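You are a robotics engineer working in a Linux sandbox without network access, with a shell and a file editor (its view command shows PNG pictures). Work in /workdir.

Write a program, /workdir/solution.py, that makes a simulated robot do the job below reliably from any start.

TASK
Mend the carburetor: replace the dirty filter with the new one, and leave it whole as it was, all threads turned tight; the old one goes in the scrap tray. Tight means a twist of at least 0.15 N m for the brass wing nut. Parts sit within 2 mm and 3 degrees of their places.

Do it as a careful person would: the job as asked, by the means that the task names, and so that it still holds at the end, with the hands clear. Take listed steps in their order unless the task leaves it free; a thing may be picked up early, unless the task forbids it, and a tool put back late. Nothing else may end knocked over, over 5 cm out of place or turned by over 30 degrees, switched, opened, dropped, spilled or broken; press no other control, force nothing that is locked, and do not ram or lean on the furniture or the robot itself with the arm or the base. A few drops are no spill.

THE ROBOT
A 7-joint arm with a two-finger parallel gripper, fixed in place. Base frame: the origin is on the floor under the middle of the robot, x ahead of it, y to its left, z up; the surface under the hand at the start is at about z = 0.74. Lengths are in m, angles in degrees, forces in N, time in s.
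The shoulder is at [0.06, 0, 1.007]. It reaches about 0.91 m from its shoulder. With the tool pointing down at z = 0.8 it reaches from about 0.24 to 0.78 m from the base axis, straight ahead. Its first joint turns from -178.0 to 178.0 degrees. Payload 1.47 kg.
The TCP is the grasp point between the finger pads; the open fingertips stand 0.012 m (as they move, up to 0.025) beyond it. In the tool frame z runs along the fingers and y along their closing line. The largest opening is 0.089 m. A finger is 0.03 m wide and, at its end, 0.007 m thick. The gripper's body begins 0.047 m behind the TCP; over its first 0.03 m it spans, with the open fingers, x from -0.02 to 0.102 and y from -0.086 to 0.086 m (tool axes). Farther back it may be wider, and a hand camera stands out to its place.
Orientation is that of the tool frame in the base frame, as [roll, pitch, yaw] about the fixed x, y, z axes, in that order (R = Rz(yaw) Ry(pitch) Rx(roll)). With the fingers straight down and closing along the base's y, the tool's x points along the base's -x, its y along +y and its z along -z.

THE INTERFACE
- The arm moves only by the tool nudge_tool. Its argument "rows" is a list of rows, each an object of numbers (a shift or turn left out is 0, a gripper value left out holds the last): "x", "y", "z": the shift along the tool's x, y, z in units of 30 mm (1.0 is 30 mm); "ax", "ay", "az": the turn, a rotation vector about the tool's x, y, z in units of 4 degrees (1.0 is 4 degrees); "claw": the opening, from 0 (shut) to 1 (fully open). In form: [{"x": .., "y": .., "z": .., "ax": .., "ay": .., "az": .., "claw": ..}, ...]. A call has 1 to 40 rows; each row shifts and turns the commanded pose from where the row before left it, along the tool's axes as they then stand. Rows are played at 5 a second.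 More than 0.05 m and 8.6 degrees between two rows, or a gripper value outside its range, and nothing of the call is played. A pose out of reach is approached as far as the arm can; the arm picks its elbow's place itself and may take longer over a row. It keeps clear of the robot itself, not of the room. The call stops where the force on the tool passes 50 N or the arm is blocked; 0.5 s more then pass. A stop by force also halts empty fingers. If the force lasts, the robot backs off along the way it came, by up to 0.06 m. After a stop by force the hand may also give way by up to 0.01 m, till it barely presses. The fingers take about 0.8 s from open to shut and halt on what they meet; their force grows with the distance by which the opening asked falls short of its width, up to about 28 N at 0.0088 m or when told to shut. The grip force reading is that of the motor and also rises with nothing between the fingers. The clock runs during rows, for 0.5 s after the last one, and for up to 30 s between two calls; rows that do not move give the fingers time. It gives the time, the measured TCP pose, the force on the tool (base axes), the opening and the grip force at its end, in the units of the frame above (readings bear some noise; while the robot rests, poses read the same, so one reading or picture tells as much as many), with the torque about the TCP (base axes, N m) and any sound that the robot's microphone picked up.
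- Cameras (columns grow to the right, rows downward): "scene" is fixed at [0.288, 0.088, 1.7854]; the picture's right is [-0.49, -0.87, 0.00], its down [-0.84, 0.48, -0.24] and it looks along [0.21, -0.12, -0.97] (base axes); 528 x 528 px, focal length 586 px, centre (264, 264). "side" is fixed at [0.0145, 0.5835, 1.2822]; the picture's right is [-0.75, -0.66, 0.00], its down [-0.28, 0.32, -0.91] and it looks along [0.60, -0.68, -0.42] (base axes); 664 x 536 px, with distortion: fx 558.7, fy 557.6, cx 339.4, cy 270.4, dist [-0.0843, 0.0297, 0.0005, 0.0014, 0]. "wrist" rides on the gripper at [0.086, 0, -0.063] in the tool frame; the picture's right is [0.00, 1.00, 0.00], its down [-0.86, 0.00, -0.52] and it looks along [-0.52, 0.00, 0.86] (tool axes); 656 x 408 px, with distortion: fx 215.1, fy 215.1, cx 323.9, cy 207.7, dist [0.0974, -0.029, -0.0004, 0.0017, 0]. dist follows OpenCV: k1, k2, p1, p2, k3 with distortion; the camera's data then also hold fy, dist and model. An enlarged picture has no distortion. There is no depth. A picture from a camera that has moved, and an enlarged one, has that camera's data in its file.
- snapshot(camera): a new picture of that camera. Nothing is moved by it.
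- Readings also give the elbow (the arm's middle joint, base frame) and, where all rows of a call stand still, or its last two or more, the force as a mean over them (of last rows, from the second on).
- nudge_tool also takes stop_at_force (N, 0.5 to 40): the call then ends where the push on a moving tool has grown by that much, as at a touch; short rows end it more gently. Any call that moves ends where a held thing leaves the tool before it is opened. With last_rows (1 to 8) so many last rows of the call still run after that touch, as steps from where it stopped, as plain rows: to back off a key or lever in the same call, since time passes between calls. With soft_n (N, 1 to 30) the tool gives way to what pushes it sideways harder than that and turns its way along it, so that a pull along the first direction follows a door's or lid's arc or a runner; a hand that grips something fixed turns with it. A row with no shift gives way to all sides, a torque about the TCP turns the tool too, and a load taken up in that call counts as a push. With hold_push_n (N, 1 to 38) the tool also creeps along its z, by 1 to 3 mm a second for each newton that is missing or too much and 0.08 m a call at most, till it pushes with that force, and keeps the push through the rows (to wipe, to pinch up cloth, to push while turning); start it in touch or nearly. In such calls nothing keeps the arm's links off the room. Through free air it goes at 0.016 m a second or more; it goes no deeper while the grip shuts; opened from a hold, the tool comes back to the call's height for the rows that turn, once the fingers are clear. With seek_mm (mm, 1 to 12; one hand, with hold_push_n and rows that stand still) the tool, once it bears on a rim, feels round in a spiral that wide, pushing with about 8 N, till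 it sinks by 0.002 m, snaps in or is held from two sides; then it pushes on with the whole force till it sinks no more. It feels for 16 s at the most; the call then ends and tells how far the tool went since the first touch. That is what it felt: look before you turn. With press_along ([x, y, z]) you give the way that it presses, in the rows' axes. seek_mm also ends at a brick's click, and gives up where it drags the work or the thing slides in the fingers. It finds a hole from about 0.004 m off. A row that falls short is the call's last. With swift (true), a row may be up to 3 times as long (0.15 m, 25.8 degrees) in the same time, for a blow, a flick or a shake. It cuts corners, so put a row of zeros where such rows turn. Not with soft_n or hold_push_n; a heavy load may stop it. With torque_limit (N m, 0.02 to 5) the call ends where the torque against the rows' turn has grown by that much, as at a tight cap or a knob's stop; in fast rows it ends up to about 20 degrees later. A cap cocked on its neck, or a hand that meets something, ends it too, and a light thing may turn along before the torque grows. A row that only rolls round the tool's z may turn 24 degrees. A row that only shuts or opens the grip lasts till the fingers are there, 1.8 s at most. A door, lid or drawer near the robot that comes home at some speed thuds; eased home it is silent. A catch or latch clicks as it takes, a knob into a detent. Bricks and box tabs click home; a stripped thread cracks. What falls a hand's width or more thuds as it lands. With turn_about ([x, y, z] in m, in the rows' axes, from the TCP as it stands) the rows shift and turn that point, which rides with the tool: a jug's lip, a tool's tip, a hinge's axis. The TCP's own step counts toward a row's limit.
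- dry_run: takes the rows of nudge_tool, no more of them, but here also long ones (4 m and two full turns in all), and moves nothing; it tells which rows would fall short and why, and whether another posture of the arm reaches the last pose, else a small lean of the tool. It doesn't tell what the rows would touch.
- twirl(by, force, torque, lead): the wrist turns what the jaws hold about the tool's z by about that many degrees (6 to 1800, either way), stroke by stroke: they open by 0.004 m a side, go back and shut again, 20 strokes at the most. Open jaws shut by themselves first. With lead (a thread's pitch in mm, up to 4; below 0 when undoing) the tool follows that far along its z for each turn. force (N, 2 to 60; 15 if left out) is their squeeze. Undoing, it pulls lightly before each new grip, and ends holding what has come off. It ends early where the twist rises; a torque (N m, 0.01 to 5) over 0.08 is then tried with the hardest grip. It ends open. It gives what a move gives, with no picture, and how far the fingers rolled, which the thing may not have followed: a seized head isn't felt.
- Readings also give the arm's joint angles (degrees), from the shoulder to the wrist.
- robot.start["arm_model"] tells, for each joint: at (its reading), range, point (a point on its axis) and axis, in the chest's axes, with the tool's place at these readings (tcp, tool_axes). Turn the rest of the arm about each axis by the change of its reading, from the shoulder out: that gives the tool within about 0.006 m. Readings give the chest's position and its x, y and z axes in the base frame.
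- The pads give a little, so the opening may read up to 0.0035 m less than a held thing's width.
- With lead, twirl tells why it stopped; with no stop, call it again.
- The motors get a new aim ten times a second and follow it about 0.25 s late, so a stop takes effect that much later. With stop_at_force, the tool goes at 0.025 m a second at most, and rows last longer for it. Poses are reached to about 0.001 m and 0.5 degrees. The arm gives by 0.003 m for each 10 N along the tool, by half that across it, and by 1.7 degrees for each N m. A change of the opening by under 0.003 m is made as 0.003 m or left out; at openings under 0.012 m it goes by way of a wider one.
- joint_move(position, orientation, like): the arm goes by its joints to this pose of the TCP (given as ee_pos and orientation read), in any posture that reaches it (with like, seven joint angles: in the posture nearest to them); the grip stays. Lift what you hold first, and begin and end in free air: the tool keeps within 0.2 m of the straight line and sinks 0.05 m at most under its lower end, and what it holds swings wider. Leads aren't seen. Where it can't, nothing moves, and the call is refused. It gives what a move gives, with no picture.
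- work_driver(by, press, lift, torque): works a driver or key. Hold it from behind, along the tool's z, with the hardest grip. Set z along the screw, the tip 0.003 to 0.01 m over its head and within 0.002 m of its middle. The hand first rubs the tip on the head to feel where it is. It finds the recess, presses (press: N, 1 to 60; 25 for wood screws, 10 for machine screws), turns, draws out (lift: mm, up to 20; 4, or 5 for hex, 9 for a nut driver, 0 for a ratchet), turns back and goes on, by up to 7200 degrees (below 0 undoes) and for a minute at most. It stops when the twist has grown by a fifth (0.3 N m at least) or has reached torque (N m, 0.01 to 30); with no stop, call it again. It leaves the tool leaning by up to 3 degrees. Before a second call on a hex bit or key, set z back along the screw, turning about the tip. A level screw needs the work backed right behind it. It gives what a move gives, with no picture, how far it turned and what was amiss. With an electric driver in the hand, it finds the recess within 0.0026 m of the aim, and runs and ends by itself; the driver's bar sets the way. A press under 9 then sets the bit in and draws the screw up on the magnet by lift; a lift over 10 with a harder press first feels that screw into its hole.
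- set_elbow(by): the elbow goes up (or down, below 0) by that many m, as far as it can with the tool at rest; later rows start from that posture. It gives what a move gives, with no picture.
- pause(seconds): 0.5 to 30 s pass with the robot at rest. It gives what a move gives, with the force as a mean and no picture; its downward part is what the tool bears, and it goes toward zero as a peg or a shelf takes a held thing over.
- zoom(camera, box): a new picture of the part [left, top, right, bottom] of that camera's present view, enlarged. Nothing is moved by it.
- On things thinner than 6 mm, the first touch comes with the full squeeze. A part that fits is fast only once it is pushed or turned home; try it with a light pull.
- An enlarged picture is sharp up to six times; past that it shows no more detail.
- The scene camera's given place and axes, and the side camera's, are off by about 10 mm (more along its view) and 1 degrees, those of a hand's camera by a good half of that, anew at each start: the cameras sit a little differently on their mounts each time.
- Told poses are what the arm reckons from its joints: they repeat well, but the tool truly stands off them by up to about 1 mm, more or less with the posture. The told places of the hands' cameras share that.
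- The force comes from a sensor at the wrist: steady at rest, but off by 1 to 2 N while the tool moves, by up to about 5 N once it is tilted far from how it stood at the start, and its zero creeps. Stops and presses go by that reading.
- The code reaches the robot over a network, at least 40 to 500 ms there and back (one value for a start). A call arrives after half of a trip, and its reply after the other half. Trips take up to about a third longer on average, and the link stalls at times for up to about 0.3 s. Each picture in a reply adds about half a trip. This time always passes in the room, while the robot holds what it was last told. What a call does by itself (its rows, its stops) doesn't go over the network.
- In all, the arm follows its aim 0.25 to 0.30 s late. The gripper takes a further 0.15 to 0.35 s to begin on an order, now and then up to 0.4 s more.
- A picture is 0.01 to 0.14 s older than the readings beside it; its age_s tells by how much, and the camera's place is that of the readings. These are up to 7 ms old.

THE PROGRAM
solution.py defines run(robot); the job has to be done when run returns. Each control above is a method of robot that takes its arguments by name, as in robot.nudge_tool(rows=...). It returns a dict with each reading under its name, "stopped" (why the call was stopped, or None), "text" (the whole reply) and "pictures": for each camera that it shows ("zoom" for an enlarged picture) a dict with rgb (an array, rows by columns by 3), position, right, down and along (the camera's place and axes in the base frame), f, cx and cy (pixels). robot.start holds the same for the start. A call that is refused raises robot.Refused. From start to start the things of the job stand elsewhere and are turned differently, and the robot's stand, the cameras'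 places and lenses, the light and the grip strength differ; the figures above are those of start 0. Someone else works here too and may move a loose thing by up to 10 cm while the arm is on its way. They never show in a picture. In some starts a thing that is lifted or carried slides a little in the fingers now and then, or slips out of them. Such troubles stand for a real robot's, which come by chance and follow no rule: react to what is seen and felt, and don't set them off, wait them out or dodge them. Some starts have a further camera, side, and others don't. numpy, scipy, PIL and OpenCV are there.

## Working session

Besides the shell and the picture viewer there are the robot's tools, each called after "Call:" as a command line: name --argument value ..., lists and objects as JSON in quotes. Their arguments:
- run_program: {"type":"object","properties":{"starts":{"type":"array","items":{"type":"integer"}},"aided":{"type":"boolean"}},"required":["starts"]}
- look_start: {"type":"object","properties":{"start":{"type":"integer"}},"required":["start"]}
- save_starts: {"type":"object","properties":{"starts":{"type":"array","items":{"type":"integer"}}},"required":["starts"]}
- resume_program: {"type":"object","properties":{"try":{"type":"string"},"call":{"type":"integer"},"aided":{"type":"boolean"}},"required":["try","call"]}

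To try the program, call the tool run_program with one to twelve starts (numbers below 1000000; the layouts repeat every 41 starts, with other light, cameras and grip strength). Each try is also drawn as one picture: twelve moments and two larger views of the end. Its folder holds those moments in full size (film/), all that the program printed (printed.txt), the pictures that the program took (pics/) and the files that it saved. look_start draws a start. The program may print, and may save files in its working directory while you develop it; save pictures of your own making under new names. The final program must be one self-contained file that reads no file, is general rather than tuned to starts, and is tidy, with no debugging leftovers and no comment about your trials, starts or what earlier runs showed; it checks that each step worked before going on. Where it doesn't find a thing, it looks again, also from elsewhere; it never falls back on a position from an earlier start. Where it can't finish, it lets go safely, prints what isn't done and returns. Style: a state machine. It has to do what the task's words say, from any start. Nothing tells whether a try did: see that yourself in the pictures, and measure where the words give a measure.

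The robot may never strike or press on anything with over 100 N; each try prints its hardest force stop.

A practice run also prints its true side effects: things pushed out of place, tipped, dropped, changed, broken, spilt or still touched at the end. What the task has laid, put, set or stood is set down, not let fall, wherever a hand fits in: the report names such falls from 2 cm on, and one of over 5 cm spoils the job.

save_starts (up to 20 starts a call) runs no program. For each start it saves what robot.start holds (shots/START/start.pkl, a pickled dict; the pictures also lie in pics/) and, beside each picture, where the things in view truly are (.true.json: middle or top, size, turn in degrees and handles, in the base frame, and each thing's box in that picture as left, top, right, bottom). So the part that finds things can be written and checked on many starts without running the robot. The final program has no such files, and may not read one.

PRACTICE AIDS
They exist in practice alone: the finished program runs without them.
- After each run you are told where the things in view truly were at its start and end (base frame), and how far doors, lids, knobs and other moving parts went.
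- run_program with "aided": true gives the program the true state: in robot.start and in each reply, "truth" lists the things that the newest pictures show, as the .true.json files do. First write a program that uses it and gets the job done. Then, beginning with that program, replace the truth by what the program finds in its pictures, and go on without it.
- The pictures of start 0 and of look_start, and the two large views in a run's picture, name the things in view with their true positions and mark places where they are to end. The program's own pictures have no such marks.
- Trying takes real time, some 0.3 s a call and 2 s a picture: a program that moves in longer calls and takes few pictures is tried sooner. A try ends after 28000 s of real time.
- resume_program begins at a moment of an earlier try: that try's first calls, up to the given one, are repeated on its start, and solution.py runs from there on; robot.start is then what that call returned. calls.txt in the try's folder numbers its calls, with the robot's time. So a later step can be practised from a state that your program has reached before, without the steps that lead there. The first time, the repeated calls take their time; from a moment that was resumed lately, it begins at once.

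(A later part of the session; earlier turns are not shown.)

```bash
            guesses += [pose.shifted(view.ray(centre) * -0.006) for pose in guesses[:4]]
            pose, support = search(NUT, guesses, view, 0.0015, 0.0005, [0.003] * 3 + [0.2] * 3, keep=6)
        else:
            view = self.arm.look(guess.p, 0.095)
            guesses = [guess.shifted(UP * dz) for dz in (0, -0.006, 0.006)]
            pose, support = search(part, guesses, view, 0.02, 0.002, [0.006] * 3 + [0.1, 0.1, 0])
        return pose if support > SURE and shows_colour(part, pose, view) else None

    def leads(self, part, spot):
        """Likely poses of the part round `spot`, from a picture taken high above it."""
        bench = self.bench
        if part is NUT:
            view = self.arm.look(spot, 0.22)
            points = [bench.hit(view.camera.p, view.ray(centre), NUT)
                      for centre, _ in brass_spots(view, view.camera.p[2] - bench.height)]
            points = [p for p in points if bench.lookup(bench.card, p) > -0.005 and not any(
                other.distance(pose.inverse().apply(p)) < 0.002 and p[2] < pose.p[2] - 0.003
                for other, pose in bench.parts.items() if other in (NEW, DIRTY))]
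            yield from map(Pose, sorted(points, key=lambda p: np.linalg.norm(p - spot))[:3])
            return
        view = self.arm.look()
        ground, top = at_height(spot, bench.height), bench.seat.shifted(UP * -0.003 * (part is not COVER))
        leans = [turn(level(a), tilt) for tilt in (14, 26, 37, 47, 57, 68, 79, 90)
                 for a in np.linspace(0, 360, 8 + tilt // 5, False)]

        def free(points):
            return (bench.lookup(bench.card, points) > 0) & (bench.distance(points, part) > 0.004)

        for guesses, reach, allowed in (
                ([part.resting(np.eye(3), ground + UP * 0.002)], 0.4, free),
                ([Pose(top.p + UP * dz, R) for dz in (0, 0.012, 0.024) for R in [np.eye(3)] + leans[:23]], 0.06, None),
                ([part.resting(R, ground) for R in leans], 0.2, free)):
            pose, support = search(part, guesses, view, reach, 0.005, [0.015] * 3 + [0.2, 0.2, 0], allowed, 5)
            if support > 0.4 and shows_colour(part, pose, view):
                yield pose

    def locate(self, part):
        """Find the part: close to where it was last, else from places all round the job."""
        bench = self.bench
        last = bench.parts.get(part)
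        pose = None
        if last:
            if not (np.linalg.norm(flat(self.arm.aim.p - last.p)) < 0.07 and lean_of(self.arm.aim) < 25
                    and 0.03 < self.arm.aim.p[2] - last.p[2] < 0.15):
                self.close_up(part, last.p)
            pose = self.sight(part, last)
        pose = pose or self.hunt(part, at_height((last or bench.seat).p, bench.height))
        bench.parts[part] = pose
        return pose

    def hunt(self, part, first):
        bench = self.bench
        bench.parts.pop(part, None)
        ahead = azimuth(bench.seat.p)
        around = [at_height(bench.seat.p, bench.height) + radius * level(ahead + angle)
                  for radius, angle in ((0.22, 180), (0.25, 100), (0.25, -100), (0.12, 0), (0.45, 115), (0.45, -115))]
        for spot in [first] + sorted(around, key=lambda p: np.linalg.norm(p - first)):
            tool = self.arm.vantage(spot, 0.42, azimuth(spot))
            self.travel(tool)
            for lead in self.leads(part, spot):
                self.close_up(part, lead.p)
                pose = self.sight(part, lead)
                if pose:
                    return pose
        raise Setback(f"the {part.name} is nowhere to be seen")

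    # Taking and putting

    def measure_grip(self, reach=0.012):
        """See where the held part sits in the fingers now."""
        part, arm = self.held, self.arm
        if arm.width < 0.005:
            raise Setback(f"the {part.name} is not in the hand")
        expected = arm.pose @ self.grip
        if part is NUT:
            view = arm.look(expected.apply(NUT.MIDDLE) + arm.pose.axis * 0.002, 0.024)
            spins, reach, step, sway = (0, -8, 8, -16, 16), reach / 2, 0.0006, [0.002] * 3 + [0.05, 0.05, 0.1]
        else:
            view = arm.look(expected.p, 0.085) if part is COVER else arm.look()
            spins, step, sway = (0,), 0.0012, [0.004] * 3 + [0.05, 0.05, 0]
        guesses = [Pose(expected.p + arm.pose.axis * slide, turn(arm.pose.axis, spin) @ expected.R)
                   for slide in (0, -0.003, 0.003, 0.006, 0.009) for spin in spins]
        pose, support = search(part, guesses, view, reach, step, sway)
        if support < SURE - 0.05:
            raise Setback(f"the {part.name} does not show in the hand")
        grip = arm.pose.inverse() @ pose
        self.grip = Pose(grip.p, swing(grip.axis, -UP) @ grip.R) if lean_of(grip) < 2 else grip

    def pick(self, part):
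        arm, bench = self.arm, self.bench
        pose, fresh = bench.parts.get(part) or self.locate(part), False
        for _ in range(5):
            if pose.tilt < (8 if part is NUT else 2.5):
                pose = Pose(pose.p, swing(pose.axis, UP) @ pose.R)
            grip = self.best(nut_grips(pose) if part is NUT else ring_grips(part, pose),
                             lambda tool: backed(tool, self.HOVER), part)
            hover = backed(grip.tool, self.HOVER)
            if fresh and arm.aim.near(hover, 0.01, 17):
                break
            arm.open(grip.opening)
            self.travel(hover)
            pose, fresh = self.sight(part, pose), True
            if pose is None:
                pose, fresh = self.hunt(part, at_height(grip.tool.p, bench.height)), False
            bench.parts[part] = pose
        else:
            raise Setback(f"the {part.name} does not stay where it was seen")
        arm.move(hover)
        arm.settle()
        to_floor = part is NUT and pose.tilt > 20
        touched = arm.feel(grip.tool.axis * (self.HOVER - 0.008), 5, 0.004)
        touched = touched or arm.feel(grip.tool.axis * (0.008 + 0.003 * to_floor), 3, 0.001)
        if touched:
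            short = (grip.tool.p - arm.pose.p) @ grip.tool.axis
            if short > 0.004:
                raise Setback(f"the fingers met something on the way to the {part.name}")
            arm.move(backed(arm.aim, 0.0008))
        arm.open(0)
        if abs(arm.width - grip.width) > 0.006:
            raise Setback(f"the fingers missed the {part.name}")
        self.take(part)

    def take(self, part):
        """Count the part as held, check that by sight and lift it clear."""
        arm, bench = self.arm, self.bench
        pose = bench.parts[part]
        self.held, self.grip = part, arm.pose.inverse() @ pose
        try:
            self.measure_grip()
        except Setback:
            self.held = None
            raise
        del bench.parts[part]
        overlap = 0.085 + np.abs(part.corners[:, 0]).max() - bench.off_axis(pose.p)
        under = overlap > 0 and pose.p[2] < bench.seat.p[2] - 0.06
        shifts = [UP * 0.005, unit(flat(pose.p - bench.seat.p)) * overlap] * int(under) + [UP * 0.03]
        for shift in shifts:
            if arm.feel(shift, 18, 0.004):
                raise Setback(f"the {part.name} is stuck")

    def holding_at(self, point, heading, slack=0):
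        """The tool pose that stands the held part on `point`, upright within `slack` degrees."""
        R = hand_down(point, heading).R
        axis = R @ self.grip.axis
        R = turn(np.cross(axis, UP), max(0, angle_between(axis, UP) - slack)) @ R
        return self.held.resting(R @ self.grip.R, point) @ self.grip.inverse()

    def choose_stance(self, points, rise):
        """Where, with which heading and how nearly upright the held part can be put."""
        slacks = (0,) if lean_of(self.grip) < 10 else (0, 10, 20, 30, 45, 60, 90)
        stances = {}
        for rank, point in enumerate(points):
            for heading in range(0, 360, 15):
                for slack in slacks:
                    cost = 0.1 * rank + slack / 20 + (slack > 30) * 3
                    option = Grip(self.holding_at(point, heading, slack), self.arm.width + 0.02, None, cost)
                    stances[option] = point, heading, slack
        return stances[self.best(stances, lambda tool: tool.shifted(UP * rise))]

    def lower(self, point, heading, slack, rise, beyond=0.004):
        """Bring the held part down on `point` until it touches; how far above it that is."""
        arm = self.arm
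        self.travel(self.holding_at(point + UP * rise, heading, slack))
        if lean_of(arm.aim) < 35:
            arm.settle()
            self.measure_grip()
            arm.move(self.holding_at(point + UP * rise, heading, slack))
            arm.settle()
        if rise <= 0.012 or not arm.feel(UP * (0.012 - rise), 4, 0.004):
            arm.feel(UP * -(min(rise, 0.012) + beyond), 3, 0.001)
        return (arm.pose @ self.grip).apply(self.held.corners)[:, 2].min() - point[2]

    def release(self):
        arm = self.arm
        if self.held:
            self.bench.parts[self.held] = arm.pose @ self.grip
        self.held = None
        if arm.width > 0.003:
            arm.open(arm.width + 0.016)
        arm.feel(-arm.aim.axis * 0.025, 15, 0.005)
        arm.move(within_reach(arm.aim.shifted(UP * 0.04)))

    def park(self):
        """Stand the held part on a free place of the bench."""
        spots = self.bench.spots(self.held)
        if not len(spots):
            raise Setback("there is no free place on the bench")
        choice = spots[:1] if lean_of(self.grip) < 10 else spots[:60:10]
        point, heading, slack = self.choose_stance(choice, self.HOVER)
        if self.lower(point, heading, slack, self.HOVER) > 0.012:
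            self.bench.rule_out(point)
            raise Setback("something lies on the place that was chosen")
        self.release()

    def recover(self):
        """After a setback: note what is still held and draw the hand back."""
        arm = self.arm
        arm.rest(1.0)
        if self.held and arm.width < 0.005:
            self.bench.parts[self.held] = arm.pose @ self.grip
            self.held = None
        if self.held:
            arm.feel(UP * 0.02, 18, 0.004)
        else:
            self.release()
E
cat >> src/10_geometry.py <<'E'


def at_level(pose, other):
    return Pose(at_height(pose.p, other.p[2]), pose.R)
E
python3 - <<'E'
s=open('/workdir/src/30_view.py').read()
s=s.replace('''def brass_spots(''','''def shows_colour(shape, pose, view):
    face = pose.apply(shape.face)
    face = face[view.shows(face)]
    return len(face) > 3 and view.sample(view.mask(shape.colour), view.project(face[None])).mean() > 0.3


def brass_spots(''')
open('/workdir/src/30_view.py','w').write(s)
E
cat > src/50_job.py <<'E'


# ------------------------------------------------------------- state machine

class Job:
    """Each state is a method that returns the name of the next one."""

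    STEPS = {"find_carburetor": "finding the carburetor",
             "map_bench": "finding the tray and the new filter",
             "unscrew": "undoing the wing nut",
             "park_nut": "putting the wing nut aside",
             "park_cover": "taking the cover off",
             "scrap_dirty": "putting the dirty filter in the scrap tray",
             "fit_filter": "fitting the new filter",
             "fit_cover": "putting the cover back",
             "start_nut": "starting the wing nut on its stud",
             "tighten": "tightening the wing nut",
             "inspect": "the final check"}
    VISITS = 10
    TIGHT = 0.26

    def __init__(self, robot):
        self.robot, self.arm = robot, Arm(robot)
        self.bench = self.hands = None
        self.visits = Counter()
        self.set_down = set()
        self.twist = 0.0

    def run(self):
        state, trouble = "find_carburetor", "it did not hold"
        while state:
            self.visits[state] += 1
            if self.visits[state] > self.VISITS:
                return self.give_up(state, trouble)
            try:
                state = getattr(self, state)()
            except (Setback, self.robot.Refused) as setback:
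                trouble = str(setback)
                print(f"While {self.STEPS[state]}: {trouble}")
                self.attempt(self.hands.recover if self.hands else self.arm.unwind)
        self.attempt(self.withdraw)
        print(f"Done: the new filter is in and the wing nut is tight ({self.twist:.2f} N m).")

    def attempt(self, action):
        try:
            action()
        except (Setback, self.robot.Refused) as setback:
            print(f"Also: {setback}")

    def withdraw(self):
        self.arm.move(self.hands.raised(self.arm.aim))
        self.hands.travel(hand_down(at_height(0.45 * level(azimuth(self.arm.aim.p)), 1.1), azimuth(self.arm.aim.p)))

    def give_up(self, state, trouble):
        if self.hands:
            for _ in range(3):
                if self.hands.held:
                    self.attempt(self.hands.park)
            self.attempt(self.withdraw)
        steps = list(self.STEPS)
        print(f"Stopped: {trouble}. Not done:", "; ".join(self.STEPS[s] for s in steps[steps.index(state):]))

    # Getting to know the place

    def find_carburetor(self):
        """Find the air cleaner, calibrate the camera on it and feel how high it is."""
        arm = self.arm
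        arm.unwind()
        arm.mount, arm.tint = Pose(), 0.0
        arm.open(FULL_OPENING)
        side = (0, -35, 35)[(self.visits["find_carburetor"] - 1) % 3]
        spot = at_height(0.52 * level(side), 0.74)
        arm.move(arm.vantage(spot, 0.54, side))
        view = arm.look()
        height, width = view.rgb.shape[:2]
        arm.tint = view.tint = np.median(view.hue()[height // 4:height * 3 // 5, width // 5:-width // 5], (0, 1))
        guesses = [Pose(spot + UP * (COVER_ABOVE_BENCH + dz)) for dz in (0, -0.015, 0.015)]
        rough, support = search(CLEANER, guesses, view, 0.5, 0.004, [0.01] * 3 + [0] * 3)
        if support < 0.25:
            raise Setback("the air cleaner is not in the picture")
        arm.move(arm.vantage(rough.p, 0.32, azimuth(rough.p)))
        rough, support = search(CLEANER, [rough.shifted(UP * dz) for dz in (0, -0.01, 0.01, -0.02, 0.02)],
                                arm.look(rough.p, 0.12), 0.03, 0.003, [0.01] * 3 + [0] * 3)
        if support < SURE:
            raise Setback("what was seen is not the air cleaner")

        views, ahead = [], azimuth(rough.p)
        for above, side, inward, sideways in ((0.115, 0, 0.03, 0.04), (0.115, -60, 0.02, -0.04), (0.115, -135, 0, 0),
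                                              (0.075, -90, 0, 0), (0.075, 0, 0, 0), (0.075, 90, 0, 0), (0.115, 135, 0, 0)):
            point = rough.p + UP * above - inward * level(ahead) + sideways * level(ahead + 90)
            arm.move(within_reach(hand_down(point, ahead + side)))
            views.append(arm.look(rough.p, 0.095))
        arm.mount, seat = calibrate(views, rough)

        arm.move(hand_down(seat.p + UP * 0.09 - 0.05 * level(ahead), ahead + 90))
        arm.open(0)
        if arm.feel(UP * -0.048, 4, 0.004) or not arm.feel(UP * -0.035, 3, 0.001):
            raise Setback("the cover is not at the height at which it was seen")
        error = UP * (arm.pose.p[2] - tip_reach(0) - seat.p[2])
        arm.mount = arm.mount.shifted((arm.pose @ arm.eye).R.T @ error)
        arm.move(arm.aim.shifted(UP * 0.08))
        self.bench = Bench(seat.shifted(error))
        self.hands = Handler(arm, self.bench)
        return "map_bench"

    def map_bench(self):
        arm, bench = self.arm, self.bench
        ahead = azimuth(bench.seat.p) + (0, -30, 30)[(self.visits["map_bench"] - 1) % 3]
        spot = at_height(bench.seat.p - 0.14 * level(ahead), bench.height)
        self.hands.travel(arm.vantage(spot, 0.56, azimuth(spot)))
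        arm.open(FULL_OPENING)
        view = arm.look()
        bench.chart(view)
        if not bench.find_tray(view):
            raise Setback("the scrap tray is not in the picture")
        pose, support = search(NEW, [NEW.resting(np.eye(3), spot)], view, 0.6, 0.004, [0.005] * 3 + [0] * 3)
        bench.parts[NEW] = pose if support > SURE else self.hands.hunt(NEW, spot)
        return "unscrew"

    # The thread

    def grip_on_stud(self, first, last):
        """Take the nut on the stud with the hand turned between these sides; false if it is not there."""
        arm, bench = self.arm, self.bench
        nut = self.hands.locate(NUT)
        if not bench.sits(NUT, (NUT_SEAT + STUD_TOP) / 2, 0.008, 0.003, 12):
            return False
        ahead, middle = azimuth(bench.seat.p), (first + last) / 2
        heading = ahead + middle + wrap(bearing(nut.R[:, 0]) - ahead - middle, 180)
        tool = hand_down(at_height(bench.seat.p, self.gripping_height(nut.p[2])), heading)
        arm.open(0.05)
        self.hands.travel(tool.shifted(UP * 0.035))
        arm.settle()
        if arm.feel(UP * -0.035, 5, 0.004):
            raise Setback("the fingers met something on the way to the wing nut")
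        self.shut_on_nut()
        return True

    def gripping_height(self, base):
        return max(base, self.bench.seat.p[2] + NUT_SEAT) + 0.0015 + tip_reach(0.0127)

    def shut_on_nut(self):
        self.arm.settle()
        self.arm.open(0)
        if not 0.009 < self.arm.width < 0.019:
            raise Setback("the fingers missed the wing nut")

    def regrip(self, angle, base):
        """Let go, roll back by half a turn and take the nut again, whose base is at this height."""
        arm, seat = self.arm, self.bench.seat
        arm.open(0.05)
        arm.roll(angle)
        arm.move(hand_down(at_height(seat.p, self.gripping_height(base)), bearing(arm.aim.R[:, 0])))
        self.shut_on_nut()

    def thread_holds(self):
        """Pull lightly; if the nut comes along it is left lifted."""
        start = self.arm.aim
        held = self.arm.feel(UP * 0.004, 4, 0.001)
        if held:
            self.arm.move(start)
        return held

    def unscrew(self):
        arm, bench = self.arm, self.bench
        if self.hands.held or not self.grip_on_stud(-110, 70):
            return "park_nut"
        base = max(bench.parts[NUT].p[2], bench.seat.p[2] + NUT_SEAT)
        arm.screw(bench.seat.p, 30, 3)
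        for _ in range(30):
            angle = 110 + wrist_angle(arm.aim)
            arm.screw(bench.seat.p, angle, 8, PITCH)
            base += PITCH * angle / 360
            if base > bench.seat.p[2] + NUT_SEAT + 0.003 and not self.thread_holds():
                bench.parts[NUT] = arm.pose @ Pose(UP * (tip_reach(0.0127) + 0.0015), turn([1, 0, 0], 180))
                self.hands.take(NUT)
                return "park_nut"
            self.regrip(-180, min(base, bench.seat.p[2] + STUD_TOP))
        raise Setback("the wing nut does not come off")

    def start_nut(self):
        arm, bench, hands = self.arm, self.bench, self.hands
        if not hands.held:
            if NUT not in bench.parts or bench.off_axis(bench.parts[NUT].p) < 0.02:
                hands.locate(NUT)
                if bench.sits(NUT, (NUT_SEAT + STUD_TOP) / 2, 0.008, 0.002, 5):
                    return "tighten"
            hands.pick(NUT)
        if lean_of(hands.grip) > 8 or arm.width > 0.02:
            hands.park()
            hands.locate(NUT)
            return "start_nut"
        point = bench.seat.p + UP * (STUD_TOP - 0.0015)
        if abs(hands.lower(point, azimuth(point) + 140, 0, 0.01, 0.003)) > 0.003:
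            raise Setback("the wing nut does not meet the stud")
        arm.move(arm.aim.shifted(UP * -0.001))
        axis = (arm.aim @ hands.grip).p
        if arm.screw(axis, -250, 6, PITCH, torque_limit=0.1):
            arm.screw(axis, 60, 6, PITCH)
            raise Setback("the wing nut binds on the stud")
        arm.move(arm.aim.shifted(UP * 0.0007))
        if not self.thread_holds():
            raise Setback("the thread has not caught")
        hands.release()
        return "tighten"

    def tighten(self):
        arm, bench = self.arm, self.bench
        if not self.grip_on_stud(-70, 110):
            return "start_nut"
        base = bench.parts[NUT].p[2]
        for _ in range(30):
            angle, idle = wrist_angle(arm.aim) - 110, arm.torque[2]
            slow = base < bench.seat.p[2] + NUT_SEAT + 0.002
            if arm.screw(bench.seat.p, angle, 4 if slow else 8, PITCH * (not slow), torque_limit=0.08):
                break
            base += PITCH * angle / 360
            self.regrip(180, base)
        else:
            raise Setback("the wing nut does not get tight")
        for _ in range(20):
            arm.screw(bench.seat.p, -2, 2)
            self.twist = arm.torque[2] - idle
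            if self.twist > self.TIGHT:
                break
        self.hands.release()
        if self.twist <= self.TIGHT:
            return "tighten"
        self.hands.locate(NUT)
        if not bench.sits(NUT, NUT_SEAT, 0.0025, 0.002, 4):
            print("The wing nut is tight but not down on the cover.")
            return "unscrew"
        return "inspect"

    # Moving the parts

    def in_place(self, part, test):
        """Look whether the part is as `test` wants it; if not, have it in the hand."""
        if self.hands.held is not part:
            self.hands.locate(part)
            if test():
                return True
            self.hands.pick(part)
        return False

    def park_nut(self):
        if self.in_place(NUT, lambda: self.bench.stands_free(NUT) and self.bench.off_axis(self.bench.parts[NUT].p) > 0.09):
            return "park_cover"
        self.hands.park()
        return "park_nut"

    def park_cover(self):
        if self.in_place(COVER, lambda: self.bench.stands_free(COVER)):
            return "scrap_dirty"
        self.hands.park()
        return "park_cover"

    def scrap_dirty(self):
        arm, bench, hands = self.arm, self.bench, self.hands
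        if self.in_place(DIRTY, lambda: DIRTY in self.set_down and bench.lies_in_tray(DIRTY)):
            return "fit_filter"
        self.set_down.discard(DIRTY)
        for _ in range(3):
            tray = bench.tray
            point, heading, slack = hands.choose_stance([tray.p + UP * TRAY_FLOOR], hands.HOVER)
            hands.travel(hands.holding_at(point + UP * 0.11, heading, slack))
            bench.find_tray(arm.look())
            if np.linalg.norm(bench.tray.p - tray.p) < 0.01:
                break
        if hands.lower(point, heading, slack, 0.045) > 0.012:
            raise Setback("the dirty filter does not go into the tray")
        hands.release()
        self.set_down.add(DIRTY)
        return "scrap_dirty"

    def seat(self, point, rise, play):
        """Lower the held part home on the carburetor, feeling round for its seat."""
        arm, hands = self.arm, self.hands
        _, heading, _ = hands.choose_stance([point], rise)
        for offset in [np.zeros(3)] + [0.0012 * level(a) for a in (0, 180, 90, 270)]:
            if hands.lower(point + offset, heading, 0, rise) < play:
                return hands.release()
        raise Setback(f"the {hands.held.name} does not go home")

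    def fit_filter(self):
        if self.in_place(NEW, lambda: self.bench.sits(NEW, FILTER_SEAT, 0.0025)):
            return "fit_cover"
        self.seat(self.bench.seat.p + UP * (FILTER_SEAT - 0.045), 0.016, 0.0025)
        return "fit_filter"

    def fit_cover(self):
        if self.in_place(COVER, lambda: self.bench.sits(COVER, 0, 0.002)):
            return "start_nut"
        self.seat(self.bench.seat.p + UP * -0.007, 0.034, 0.002)
        return "fit_cover"

    def inspect(self):
        bench = self.bench
        self.hands.close_up(DIRTY, bench.tray.p)
        bench.find_tray(self.arm.look())
        self.hands.locate(DIRTY)
        if not bench.lies_in_tray(DIRTY):
            return "scrap_dirty"
        return None


def run(robot):
    Job(robot).run()
E
cat > debug.py <<'E'


# ---- development hooks (not part of the final program)
import pickle, time as _time, traceback
np.set_printoptions(precision=1,suppress=True,linewidth=200)
_LOG=open('log.txt','w'); _T={'truth':None,'t':0,'n':0,'calls':0}
def log(*a): print('%3d %4.0f'%(_T['calls'],_T['t']),*a,file=_LOG,flush=True)
_NAMES={'wing nut':('brass wing nut',0.0085),'cover':('air cleaner cover',0.003),'air cleaner':('air cleaner cover',0.003),'dirty filter':('dirty filter',-0.0225),'new filter':('new filter',-0.0225)}
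def _err(part,pose):
    if pose is None: return 'None'
    s='%s tilt %.1f yaw %.0f'%(pose.p*1000,pose.tilt,bearing(pose.R[:,0]))
    for o in _T['truth'] or []:
        if o['name']==_NAMES[part.name][0]: s+=' | err %s ttilt %s'%((pose.apply(UP*_NAMES[part.name][1])-o['centre'])*1000,o['tilt'])
    return s
class _Robot:
    def __init__(s,r): s.r=r; s.Refused=r.Refused; s.start=r.start
    def __getattr__(s,k):
        f=getattr(s.r,k)
        def g(**kw):
            q=f(**kw); _T['calls']+=1; _T['t']=q.get('t',_T['t'])
            if k in('zoom','snapshot'): _T['truth']=q.get('truth')
            if 'heard' in q: log('   heard',q['heard'])
            if q.get('stopped'): log('   stop',q['stopped'][15:50],np.array(q['ee_pos'])*1000,'F',q['contact_force'],'T',q['wrist_torque'][2])
            return q
        return g
_search=search
def search(shape,guesses,view,reach,step,sway,allowed=None,keep=3):
    t=_time.time(); r=_search(shape,guesses,view,reach,step,sway,allowed,keep)
    if shape is not CLEANER or r[1]<0.45: log('  search',shape.name,len(guesses),reach,'sup %.2f'%r[1],_err(shape,r[0]),'(%.1fs)'%(_time.time()-t))
    return r
def _wrap(cls,name,fmt=None):
    f=getattr(cls,name)
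    def g(self,*a,**k):
        if fmt is None: log(name.upper() if cls is Job else ' '+name,*[getattr(x,'name','') for x in a])
        try: r=f(self,*a,**k)
        except Setback as e:
            if cls is Job and name in Job.STEPS: log('!! SETBACK',e)
            raise
        if fmt: log(' '+name,fmt(self,a,r))
        return r
    setattr(cls,name,g)
for _n in Job.STEPS: _wrap(Job,_n)
for _n in ('pick','hunt','park','recover'): _wrap(Handler,_n)
_wrap(Handler,'lower',lambda s,a,r:'%s head %.0f slack %d -> %.1f mm F %s'%(a[0]*1000,a[1],a[2],r*1000,s.arm.force))
_wrap(Handler,'measure_grip',lambda s,a,r:'%s lean %.1f w %.1f'%(s.grip.p*1000,lean_of(s.grip),s.arm.width*1000))
_wrap(Bench,'find_tray',lambda s,a,r:'%s %s'%(r,s.tray and (s.tray.p*1000,round(bearing(s.tray.R[:,0])))))
_look=Arm.look
def _l(self,*a):
    v=_look(self,*a); _T['n']+=1
    pickle.dump(dict(v=v.__dict__|{'told':(v.told.p,v.told.R),'camera':(v.camera.p,v.camera.R),'fingers':None},pos=self.pose.p,R=self.pose.R,w=self.width,truth=_T['truth']),open('v%03d.pkl'%_T['calls'],'wb'))
    return v
Arm.look=_l
_run=run
def run(robot):
    j=Job(_Robot(robot))
    try: j.run()
    except Exception: log(traceback.format_exc()); print(traceback.format_exc()[-600:])
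    if j.bench: log('seat',j.bench.seat.p*1000,'mount',j.arm.mount.p*1000,'twist',j.twist)
E
cat > build.sh <<'E'
#!/bin/sh
cd /workdir; cat src/*.py "$@" > solution.py; python3 -c "import solution"
E
chmod +x build.sh; ./build.sh debug.py; wc -l src/*
```

```text
   21 src/00_head.py
   80 src/10_geometry.py
  120 src/20_shapes.py
  127 src/25_hand.py
  283 src/30_view.py
  131 src/35_bench.py
  137 src/40_arm.py
  289 src/45_handler.py
  308 src/50_job.py
 1496 total
```

Call:
run_program --starts '[4]' --aided true

```text
start 4: the program ran to its end; ended at 763 s after 440 calls; force stops 0; side effects: none; picture: runs/014_start4/film.png
truly, at the start (base frame, m): new filter middle [0.527, 0.329, 0.762], turned -38.0 degrees; air cleaner cover middle [0.64, 0.12, 0.886], turned -90.0 degrees; brass wing nut middle [0.64, 0.12, 0.905], turned -90.0 degrees; dirty filter middle [0.64, 0.12, 0.858], turned -90.0 degrees; scrap tray top [0.64, -0.14, 0.744], turned -90.0 degrees
truly, at the end (base frame, m): new filter middle [0.641, 0.121, 0.858], turned -53.0 degrees; air cleaner cover middle [0.641, 0.12, 0.886], turned -90.0 degrees; brass wing nut middle [0.64, 0.12, 0.905], turned -91.0 degrees; dirty filter middle [0.641, -0.136, 0.766], turned -148.0 degrees; scrap tray top [0.64, -0.14, 0.744], turned -90.0 degrees; scrap tray middle [0.64, -0.14, 0.755], turned -90.0 degrees
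While undoing the wing nut: the fingers missed the wing nut
Also: stopped in row 2: the held thing left the tool; the commanded pose is now the measured one
While starting the wing nut on its stud: the thread has not caught
Done: the new filter is in and the wing nut is tight (0.29 N m).
```

```bash
cd /workdir && cut -c1-170 runs/014_start4/log.txt
```

```text
  2    1 FIND_CARBURETOR
 26   46    stop 35: the force on the tool changed b [590.9 109.1 907.2] F [0.6, 0.0, 0.8] T 0.01
 27   47 MAP_BENCH
 30   52  find_tray True (array([ 640. , -136.8,  740.1]), 0)
 30   52   search new filter 1 0.6 sup 0.70 [526.7 327.5 783.9] tilt 0.0 yaw 0 | err [-0.3 -1.5 -0.6] ttilt 0 (0.3s)
 30   52 UNSCREW
 32   55   search wing nut 16 0.0015 sup 0.64 [640.  119.  901.5] tilt 1.3 yaw -90 | err [ 0.1 -0.8  5. ] ttilt 0 (0.2s)
 40   68 !! SETBACK the fingers missed the wing nut
 40   68  recover
 42   72    stop 4: the force on the tool changed by [639.7 118.7 929.9] F [0.9, 0.2, -0.6] T -0.01
 43   73    stop 2: the held thing left the tool; th [639.4 119.6 970.5] F [0.3, 0.3, 0.2] T 0.0
 43   73 UNSCREW
 44   73   search wing nut 16 0.0015 sup 0.64 [640.2 118.9 896.2] tilt 0.9 yaw 90 | err [ 0.2 -1.  -0.3] ttilt 0 (0.2s)
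 83  154    stop 5: the force on the tool changed by [639.7 119.5 926. ] F [0.4, 0.5, 0.3] T 0.02
 92  170    stop 5: the force on the tool changed by [639.4 119.8 925.7] F [-1.1, 0.9, 0.2] T -0.01
101  186    stop 5: the force on the tool changed by [639.8 119.5 926.4] F [0.3, 0.0, 0.2] T 0.01
110  202    stop 5: the force on the tool changed by [639.4 120.2 926.7] F [-0.5, 1.1, 0.0] T 0.0
119  217    stop 5: the force on the tool changed by [639.5 119.9 927.2] F [-0.4, 0.9, -0.3] T -0.01
125  231    stop 5: the force on the tool changed by [639.7 119.6 928.2] F [0.5, -0.2, 0.2] T 0.01
135  247   search wing nut 25 0.006 sup 0.50 [642.1 116.5 903.9] tilt 0.6 yaw 109 | err [ 1.1 -2.4 -1.6] ttilt 0 (0.4s)
135  247  measure_grip [-1.5  0.7 28.2] lean 0.0 w 12.7
136  250 PARK_NUT
136  250  park
140  255   search wing nut 25 0.006 sup 0.54 [460.8  98.9 800.9] tilt 0.3 yaw 48 | err [ 0.7 -1.1 -0.6] ttilt 0 (0.4s)
140  255  measure_grip [-1.3  1.1 27.5] lean 0.0 w 12.7
143  263    stop 17: the force on the tool changed b [460.1 100.6 766.8] F [0.8, 0.2, 0.2] T 0.0
143  263  lower [460.   99.2 740.1] head 60 slack 0 -> -0.8 mm F [0.8 0.2 0.2]
146  268 PARK_NUT
147  268   search wing nut 16 0.0015 sup 0.59 [460.3  99.8 740.3] tilt 1.1 yaw 47 | err [ 0.2 -0.3 -0.2] ttilt 0 (0.2s)
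147  268 PARK_COVER
150  273   search cover 3 0.02 sup 0.66 [640.  119.2 884.4] tilt 0.2 yaw 0 | err [ 0.  -0.8  1.4] ttilt 0 (0.1s)
150  273  pick cover
153  277   search cover 3 0.02 sup 0.60 [640.1 119.3 884.1] tilt 0.1 yaw -0 | err [ 0.1 -0.7  1.1] ttilt 0 (0.1s)
161  288   search cover 5 0.012 sup 0.54 [640.4 118.9 883.4] tilt 0.2 yaw 0 | err [ 0.4 -1.1  0.4] ttilt 0 (0.2s)
161  288  measure_grip [-0.3  0.5 27. ] lean 0.0 w 41.6
162  291  park
169  300   search cover 5 0.012 sup 0.64 [420.2 -80.7 807.2] tilt 0.2 yaw -30 | err [ 0.2 -0.6  0.2] ttilt 0 (0.2s)
169  300  measure_grip [-0.2  0.2 26.7] lean 0.0 w 41.6
175  310    stop 14: the force on the tool changed b [420.3 -80.9 774.9] F [0.5, 0.3, -1.9] T 0.0
175  310  lower [420.  -80.8 740.1] head 345 slack 0 -> 0.6 mm F [ 0.5  0.3 -1.9]
178  314 PARK_COVER
179  314   search cover 3 0.02 sup 0.64 [419.6 -80.8 747.9] tilt 0.2 yaw -30 | err [-0.4  0.2  0.9] ttilt 0 (0.1s)
179  314 SCRAP_DIRTY
182  319   search dirty filter 3 0.02 sup 0.48 [640.  119.2 880.7] tilt 1.4 yaw 0 | err [-0.5 -0.7  0.2] ttilt 0 (0.1s)
182  319  pick dirty filter
186  324   search dirty filter 3 0.02 sup 0.49 [640.4 119.3 880. ] tilt 0.2 yaw -0 | err [ 0.3 -0.7 -0.5] ttilt 0 (0.1s)
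194  336   search dirty filter 5 0.012 sup 0.46 [641.  119.2 879.8] tilt 0.3 yaw -0 | err [ 0.  -0.7 -0.7] ttilt 0 (0.2s)
194  336  measure_grip [ 0.5 61.3  0.5] lean 0.0 w 18.5
199  344  find_tray True (array([ 640. , -140.8,  740.1]), 0)
204  349   search dirty filter 5 0.012 sup 0.45 [ 640.8 -136.6  828.3] tilt 0.4 yaw -60 | err [-0.3 -0.4 -0.2] ttilt 1 (0.2s)
204  349  measure_grip [ 0.6 60.5  6.9] lean 0.0 w 18.5
210  359    stop 17: the force on the tool changed b [682.3 -93.2 795.3] F [0.2, 0.4, 0.0] T -0.02
210  359  lower [ 640.  -136.8  744.1] head 315 slack 0 -> -0.8 mm F [0.2 0.4 0. ]
213  363 SCRAP_DIRTY
214  363   search dirty filter 3 0.02 sup 0.48 [ 640.6 -136.7  789.5] tilt 0.2 yaw -60 | err [-0.4 -0.7  1. ] ttilt 0 (0.1s)
214  363 FIT_FILTER
218  370   search new filter 3 0.02 sup 0.65 [526.6 327.6 785.4] tilt 0.3 yaw 0 | err [-0.5 -1.3  0.9] ttilt 0 (0.1s)
218  370  pick new filter
223  376   search new filter 3 0.02 sup 0.11 [546.2 307.9 784.8] tilt 1.3 yaw -0 | err [-23.3   4.    0.3] ttilt 0 (0.1s)
223  376  hunt new filter 
226  380   search new filter 1 0.4 sup 0.69 [570.9 302.9 787.1] tilt 4.3 yaw -0 | err [-0.5 -2.1  2.6] ttilt 0 (0.2s)
229  383   search new filter 3 0.02 sup 0.65 [570.1 302.5 785.4] tilt 0.2 yaw 0 | err [ 0.1 -1.4  0.9] ttilt 0 (0.1s)
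234  388   search new filter 3 0.02 sup 0.62 [570.2 302.2 784.9] tilt 0.1 yaw 0 | err [ 0.2 -1.8  0.4] ttilt 0 (0.1s)
242  400   search new filter 5 0.012 sup 0.51 [571.1 302.3 784.6] tilt 0.2 yaw 0 | err [ 0.1 -1.7 -0.9] ttilt 0 (0.2s)
242  400  measure_grip [ 0.4 60.8  0.4] lean 0.0 w 18.7
249  410   search new filter 5 0.012 sup 0.54 [639.9 119.1 896. ] tilt 0.3 yaw -15 | err [ 0.  -1.8 -0.5] ttilt 1 (0.2s)
249  410  measure_grip [ 0.3 61.1  0.8] lean 0.0 w 18.7
255  419    stop 17: the force on the tool changed b [624.3 178.4 879.8] F [0.2, 0.0, 0.4] T -0.01
255  419  lower [640.  119.2 835.1] head 15 slack 0 -> -1.2 mm F [0.2 0.  0.4]
258  423 FIT_FILTER
259  423   search new filter 3 0.02 sup 0.57 [640.6 120.1 880. ] tilt 0.1 yaw -15 | err [-0.4 -0.8 -0.5] ttilt 0 (0.1s)
259  423 FIT_COVER
263  429   search cover 3 0.02 sup 0.66 [420.  -80.7 747.6] tilt 0.2 yaw -30 | err [0.  0.3 0.6] ttilt 0 (0.1s)
263  429  pick cover
266  432   search cover 3 0.02 sup 0.66 [419.7 -80.6 747.6] tilt 0.2 yaw -30 | err [-0.3  0.4  0.6] ttilt 0 (0.1s)
274  443   search cover 5 0.012 sup 0.62 [419.9 -80.5 747.5] tilt 0.2 yaw -30 | err [-0.1 -0.5  0.5] ttilt 0 (0.1s)
274  443  measure_grip [-0.2  0.2 26.3] lean 0.0 w 41.6
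282  454   search cover 5 0.012 sup 0.57 [640.  119.5 916.2] tilt 0.5 yaw 0 | err [-0.  -0.5  0.2] ttilt 0 (0.2s)
282  454  measure_grip [-0.2  0.4 26.7] lean 0.0 w 41.6
288  464    stop 17: the force on the tool changed b [640.4 119.5 910.2] F [0.5, 0.3, -1.6] T 0.0
288  464  lower [640.  119.2 876.1] head 15 slack 0 -> -0.1 mm F [ 0.5  0.3 -1.6]
291  468 FIT_COVER
292  468   search cover 3 0.02 sup 0.61 [640.4 119.3 883.9] tilt 0.1 yaw -0 | err [-0.6 -0.7  0.9] ttilt 0 (0.1s)
292  468 START_NUT
292  468  pick wing nut
296  474   search wing nut 16 0.0015 sup 0.57 [460.2  99.8 740.3] tilt 0.5 yaw 48 | err [ 0.2 -0.2 -0.2] ttilt 0 (0.2s)
304  485   search wing nut 25 0.006 sup 0.61 [460.9  98.9 739.8] tilt 0.5 yaw 47 | err [-0.2 -1.2 -0.7] ttilt 0 (0.3s)
304  485  measure_grip [ 0.1  0.7 27.5] lean 0.0 w 12.7
312  497   search wing nut 25 0.006 sup 0.49 [642.7 117.7 910.7] tilt 1.1 yaw 151 | err [ 3.5 -2.3 -2.8] ttilt 0 (0.3s)
312  497  measure_grip [-3.8  0.4 30. ] lean 0.0 w 12.7
315  503  lower [640.  119.2 902.6] head 152 slack 0 -> -1.6 mm F [ 0.2 -0.2  1.9]
320  516 !! SETBACK the thread has not caught
320  516  recover
322  519 START_NUT
329  531   search wing nut 25 0.006 sup 0.50 [637.9 119.9 914.4] tilt 0.4 yaw 151 | err [ 1.9 -2.  -1.1] ttilt 0 (0.3s)
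329  531  measure_grip [-1.7  0.  28.5] lean 0.0 w 12.7
334  538    stop 14: the force on the tool changed b [638.3 120.5 930. ] F [-0.3, 0.2, -1.4] T -0.02
334  538  lower [640.  119.2 902.6] head 152 slack 0 -> -1.1 mm F [-0.3  0.2 -1.4]
339  551    stop 5: the force on the tool changed by [639.4 117.6 929.5] F [-0.6, 1.0, -1.5] T -0.02
343  556 TIGHTEN
344  556   search wing nut 16 0.0015 sup 0.42 [640.2 120.2 899.6] tilt 1.4 yaw 58 | err [ 0.2  0.4 -1.9] ttilt 0 (0.2s)
420  740    stop 5: the torque grew by the amount as [639.6 119.6 922.3] F [0.6, 0.0, -0.2] T -0.07
434  752   search wing nut 16 0.0015 sup 0.62 [640.3 119.  896.6] tilt 0.1 yaw -91 | err [ 0.3 -1.1  0.1] ttilt 0 (0.2s)
434  752 INSPECT
437  758  find_tray True (array([ 640. , -140.8,  740.1]), 0)
438  758   search dirty filter 3 0.02 sup 0.54 [ 640.2 -137.5  788.7] tilt 0.6 yaw -60 | err [-0.9 -1.4  0.2] ttilt 0 (0.1s)
440  763 seat [640.  119.2 883.1] mount [-2.1 -2.3 13.9] twist 0.29000000000000004
```

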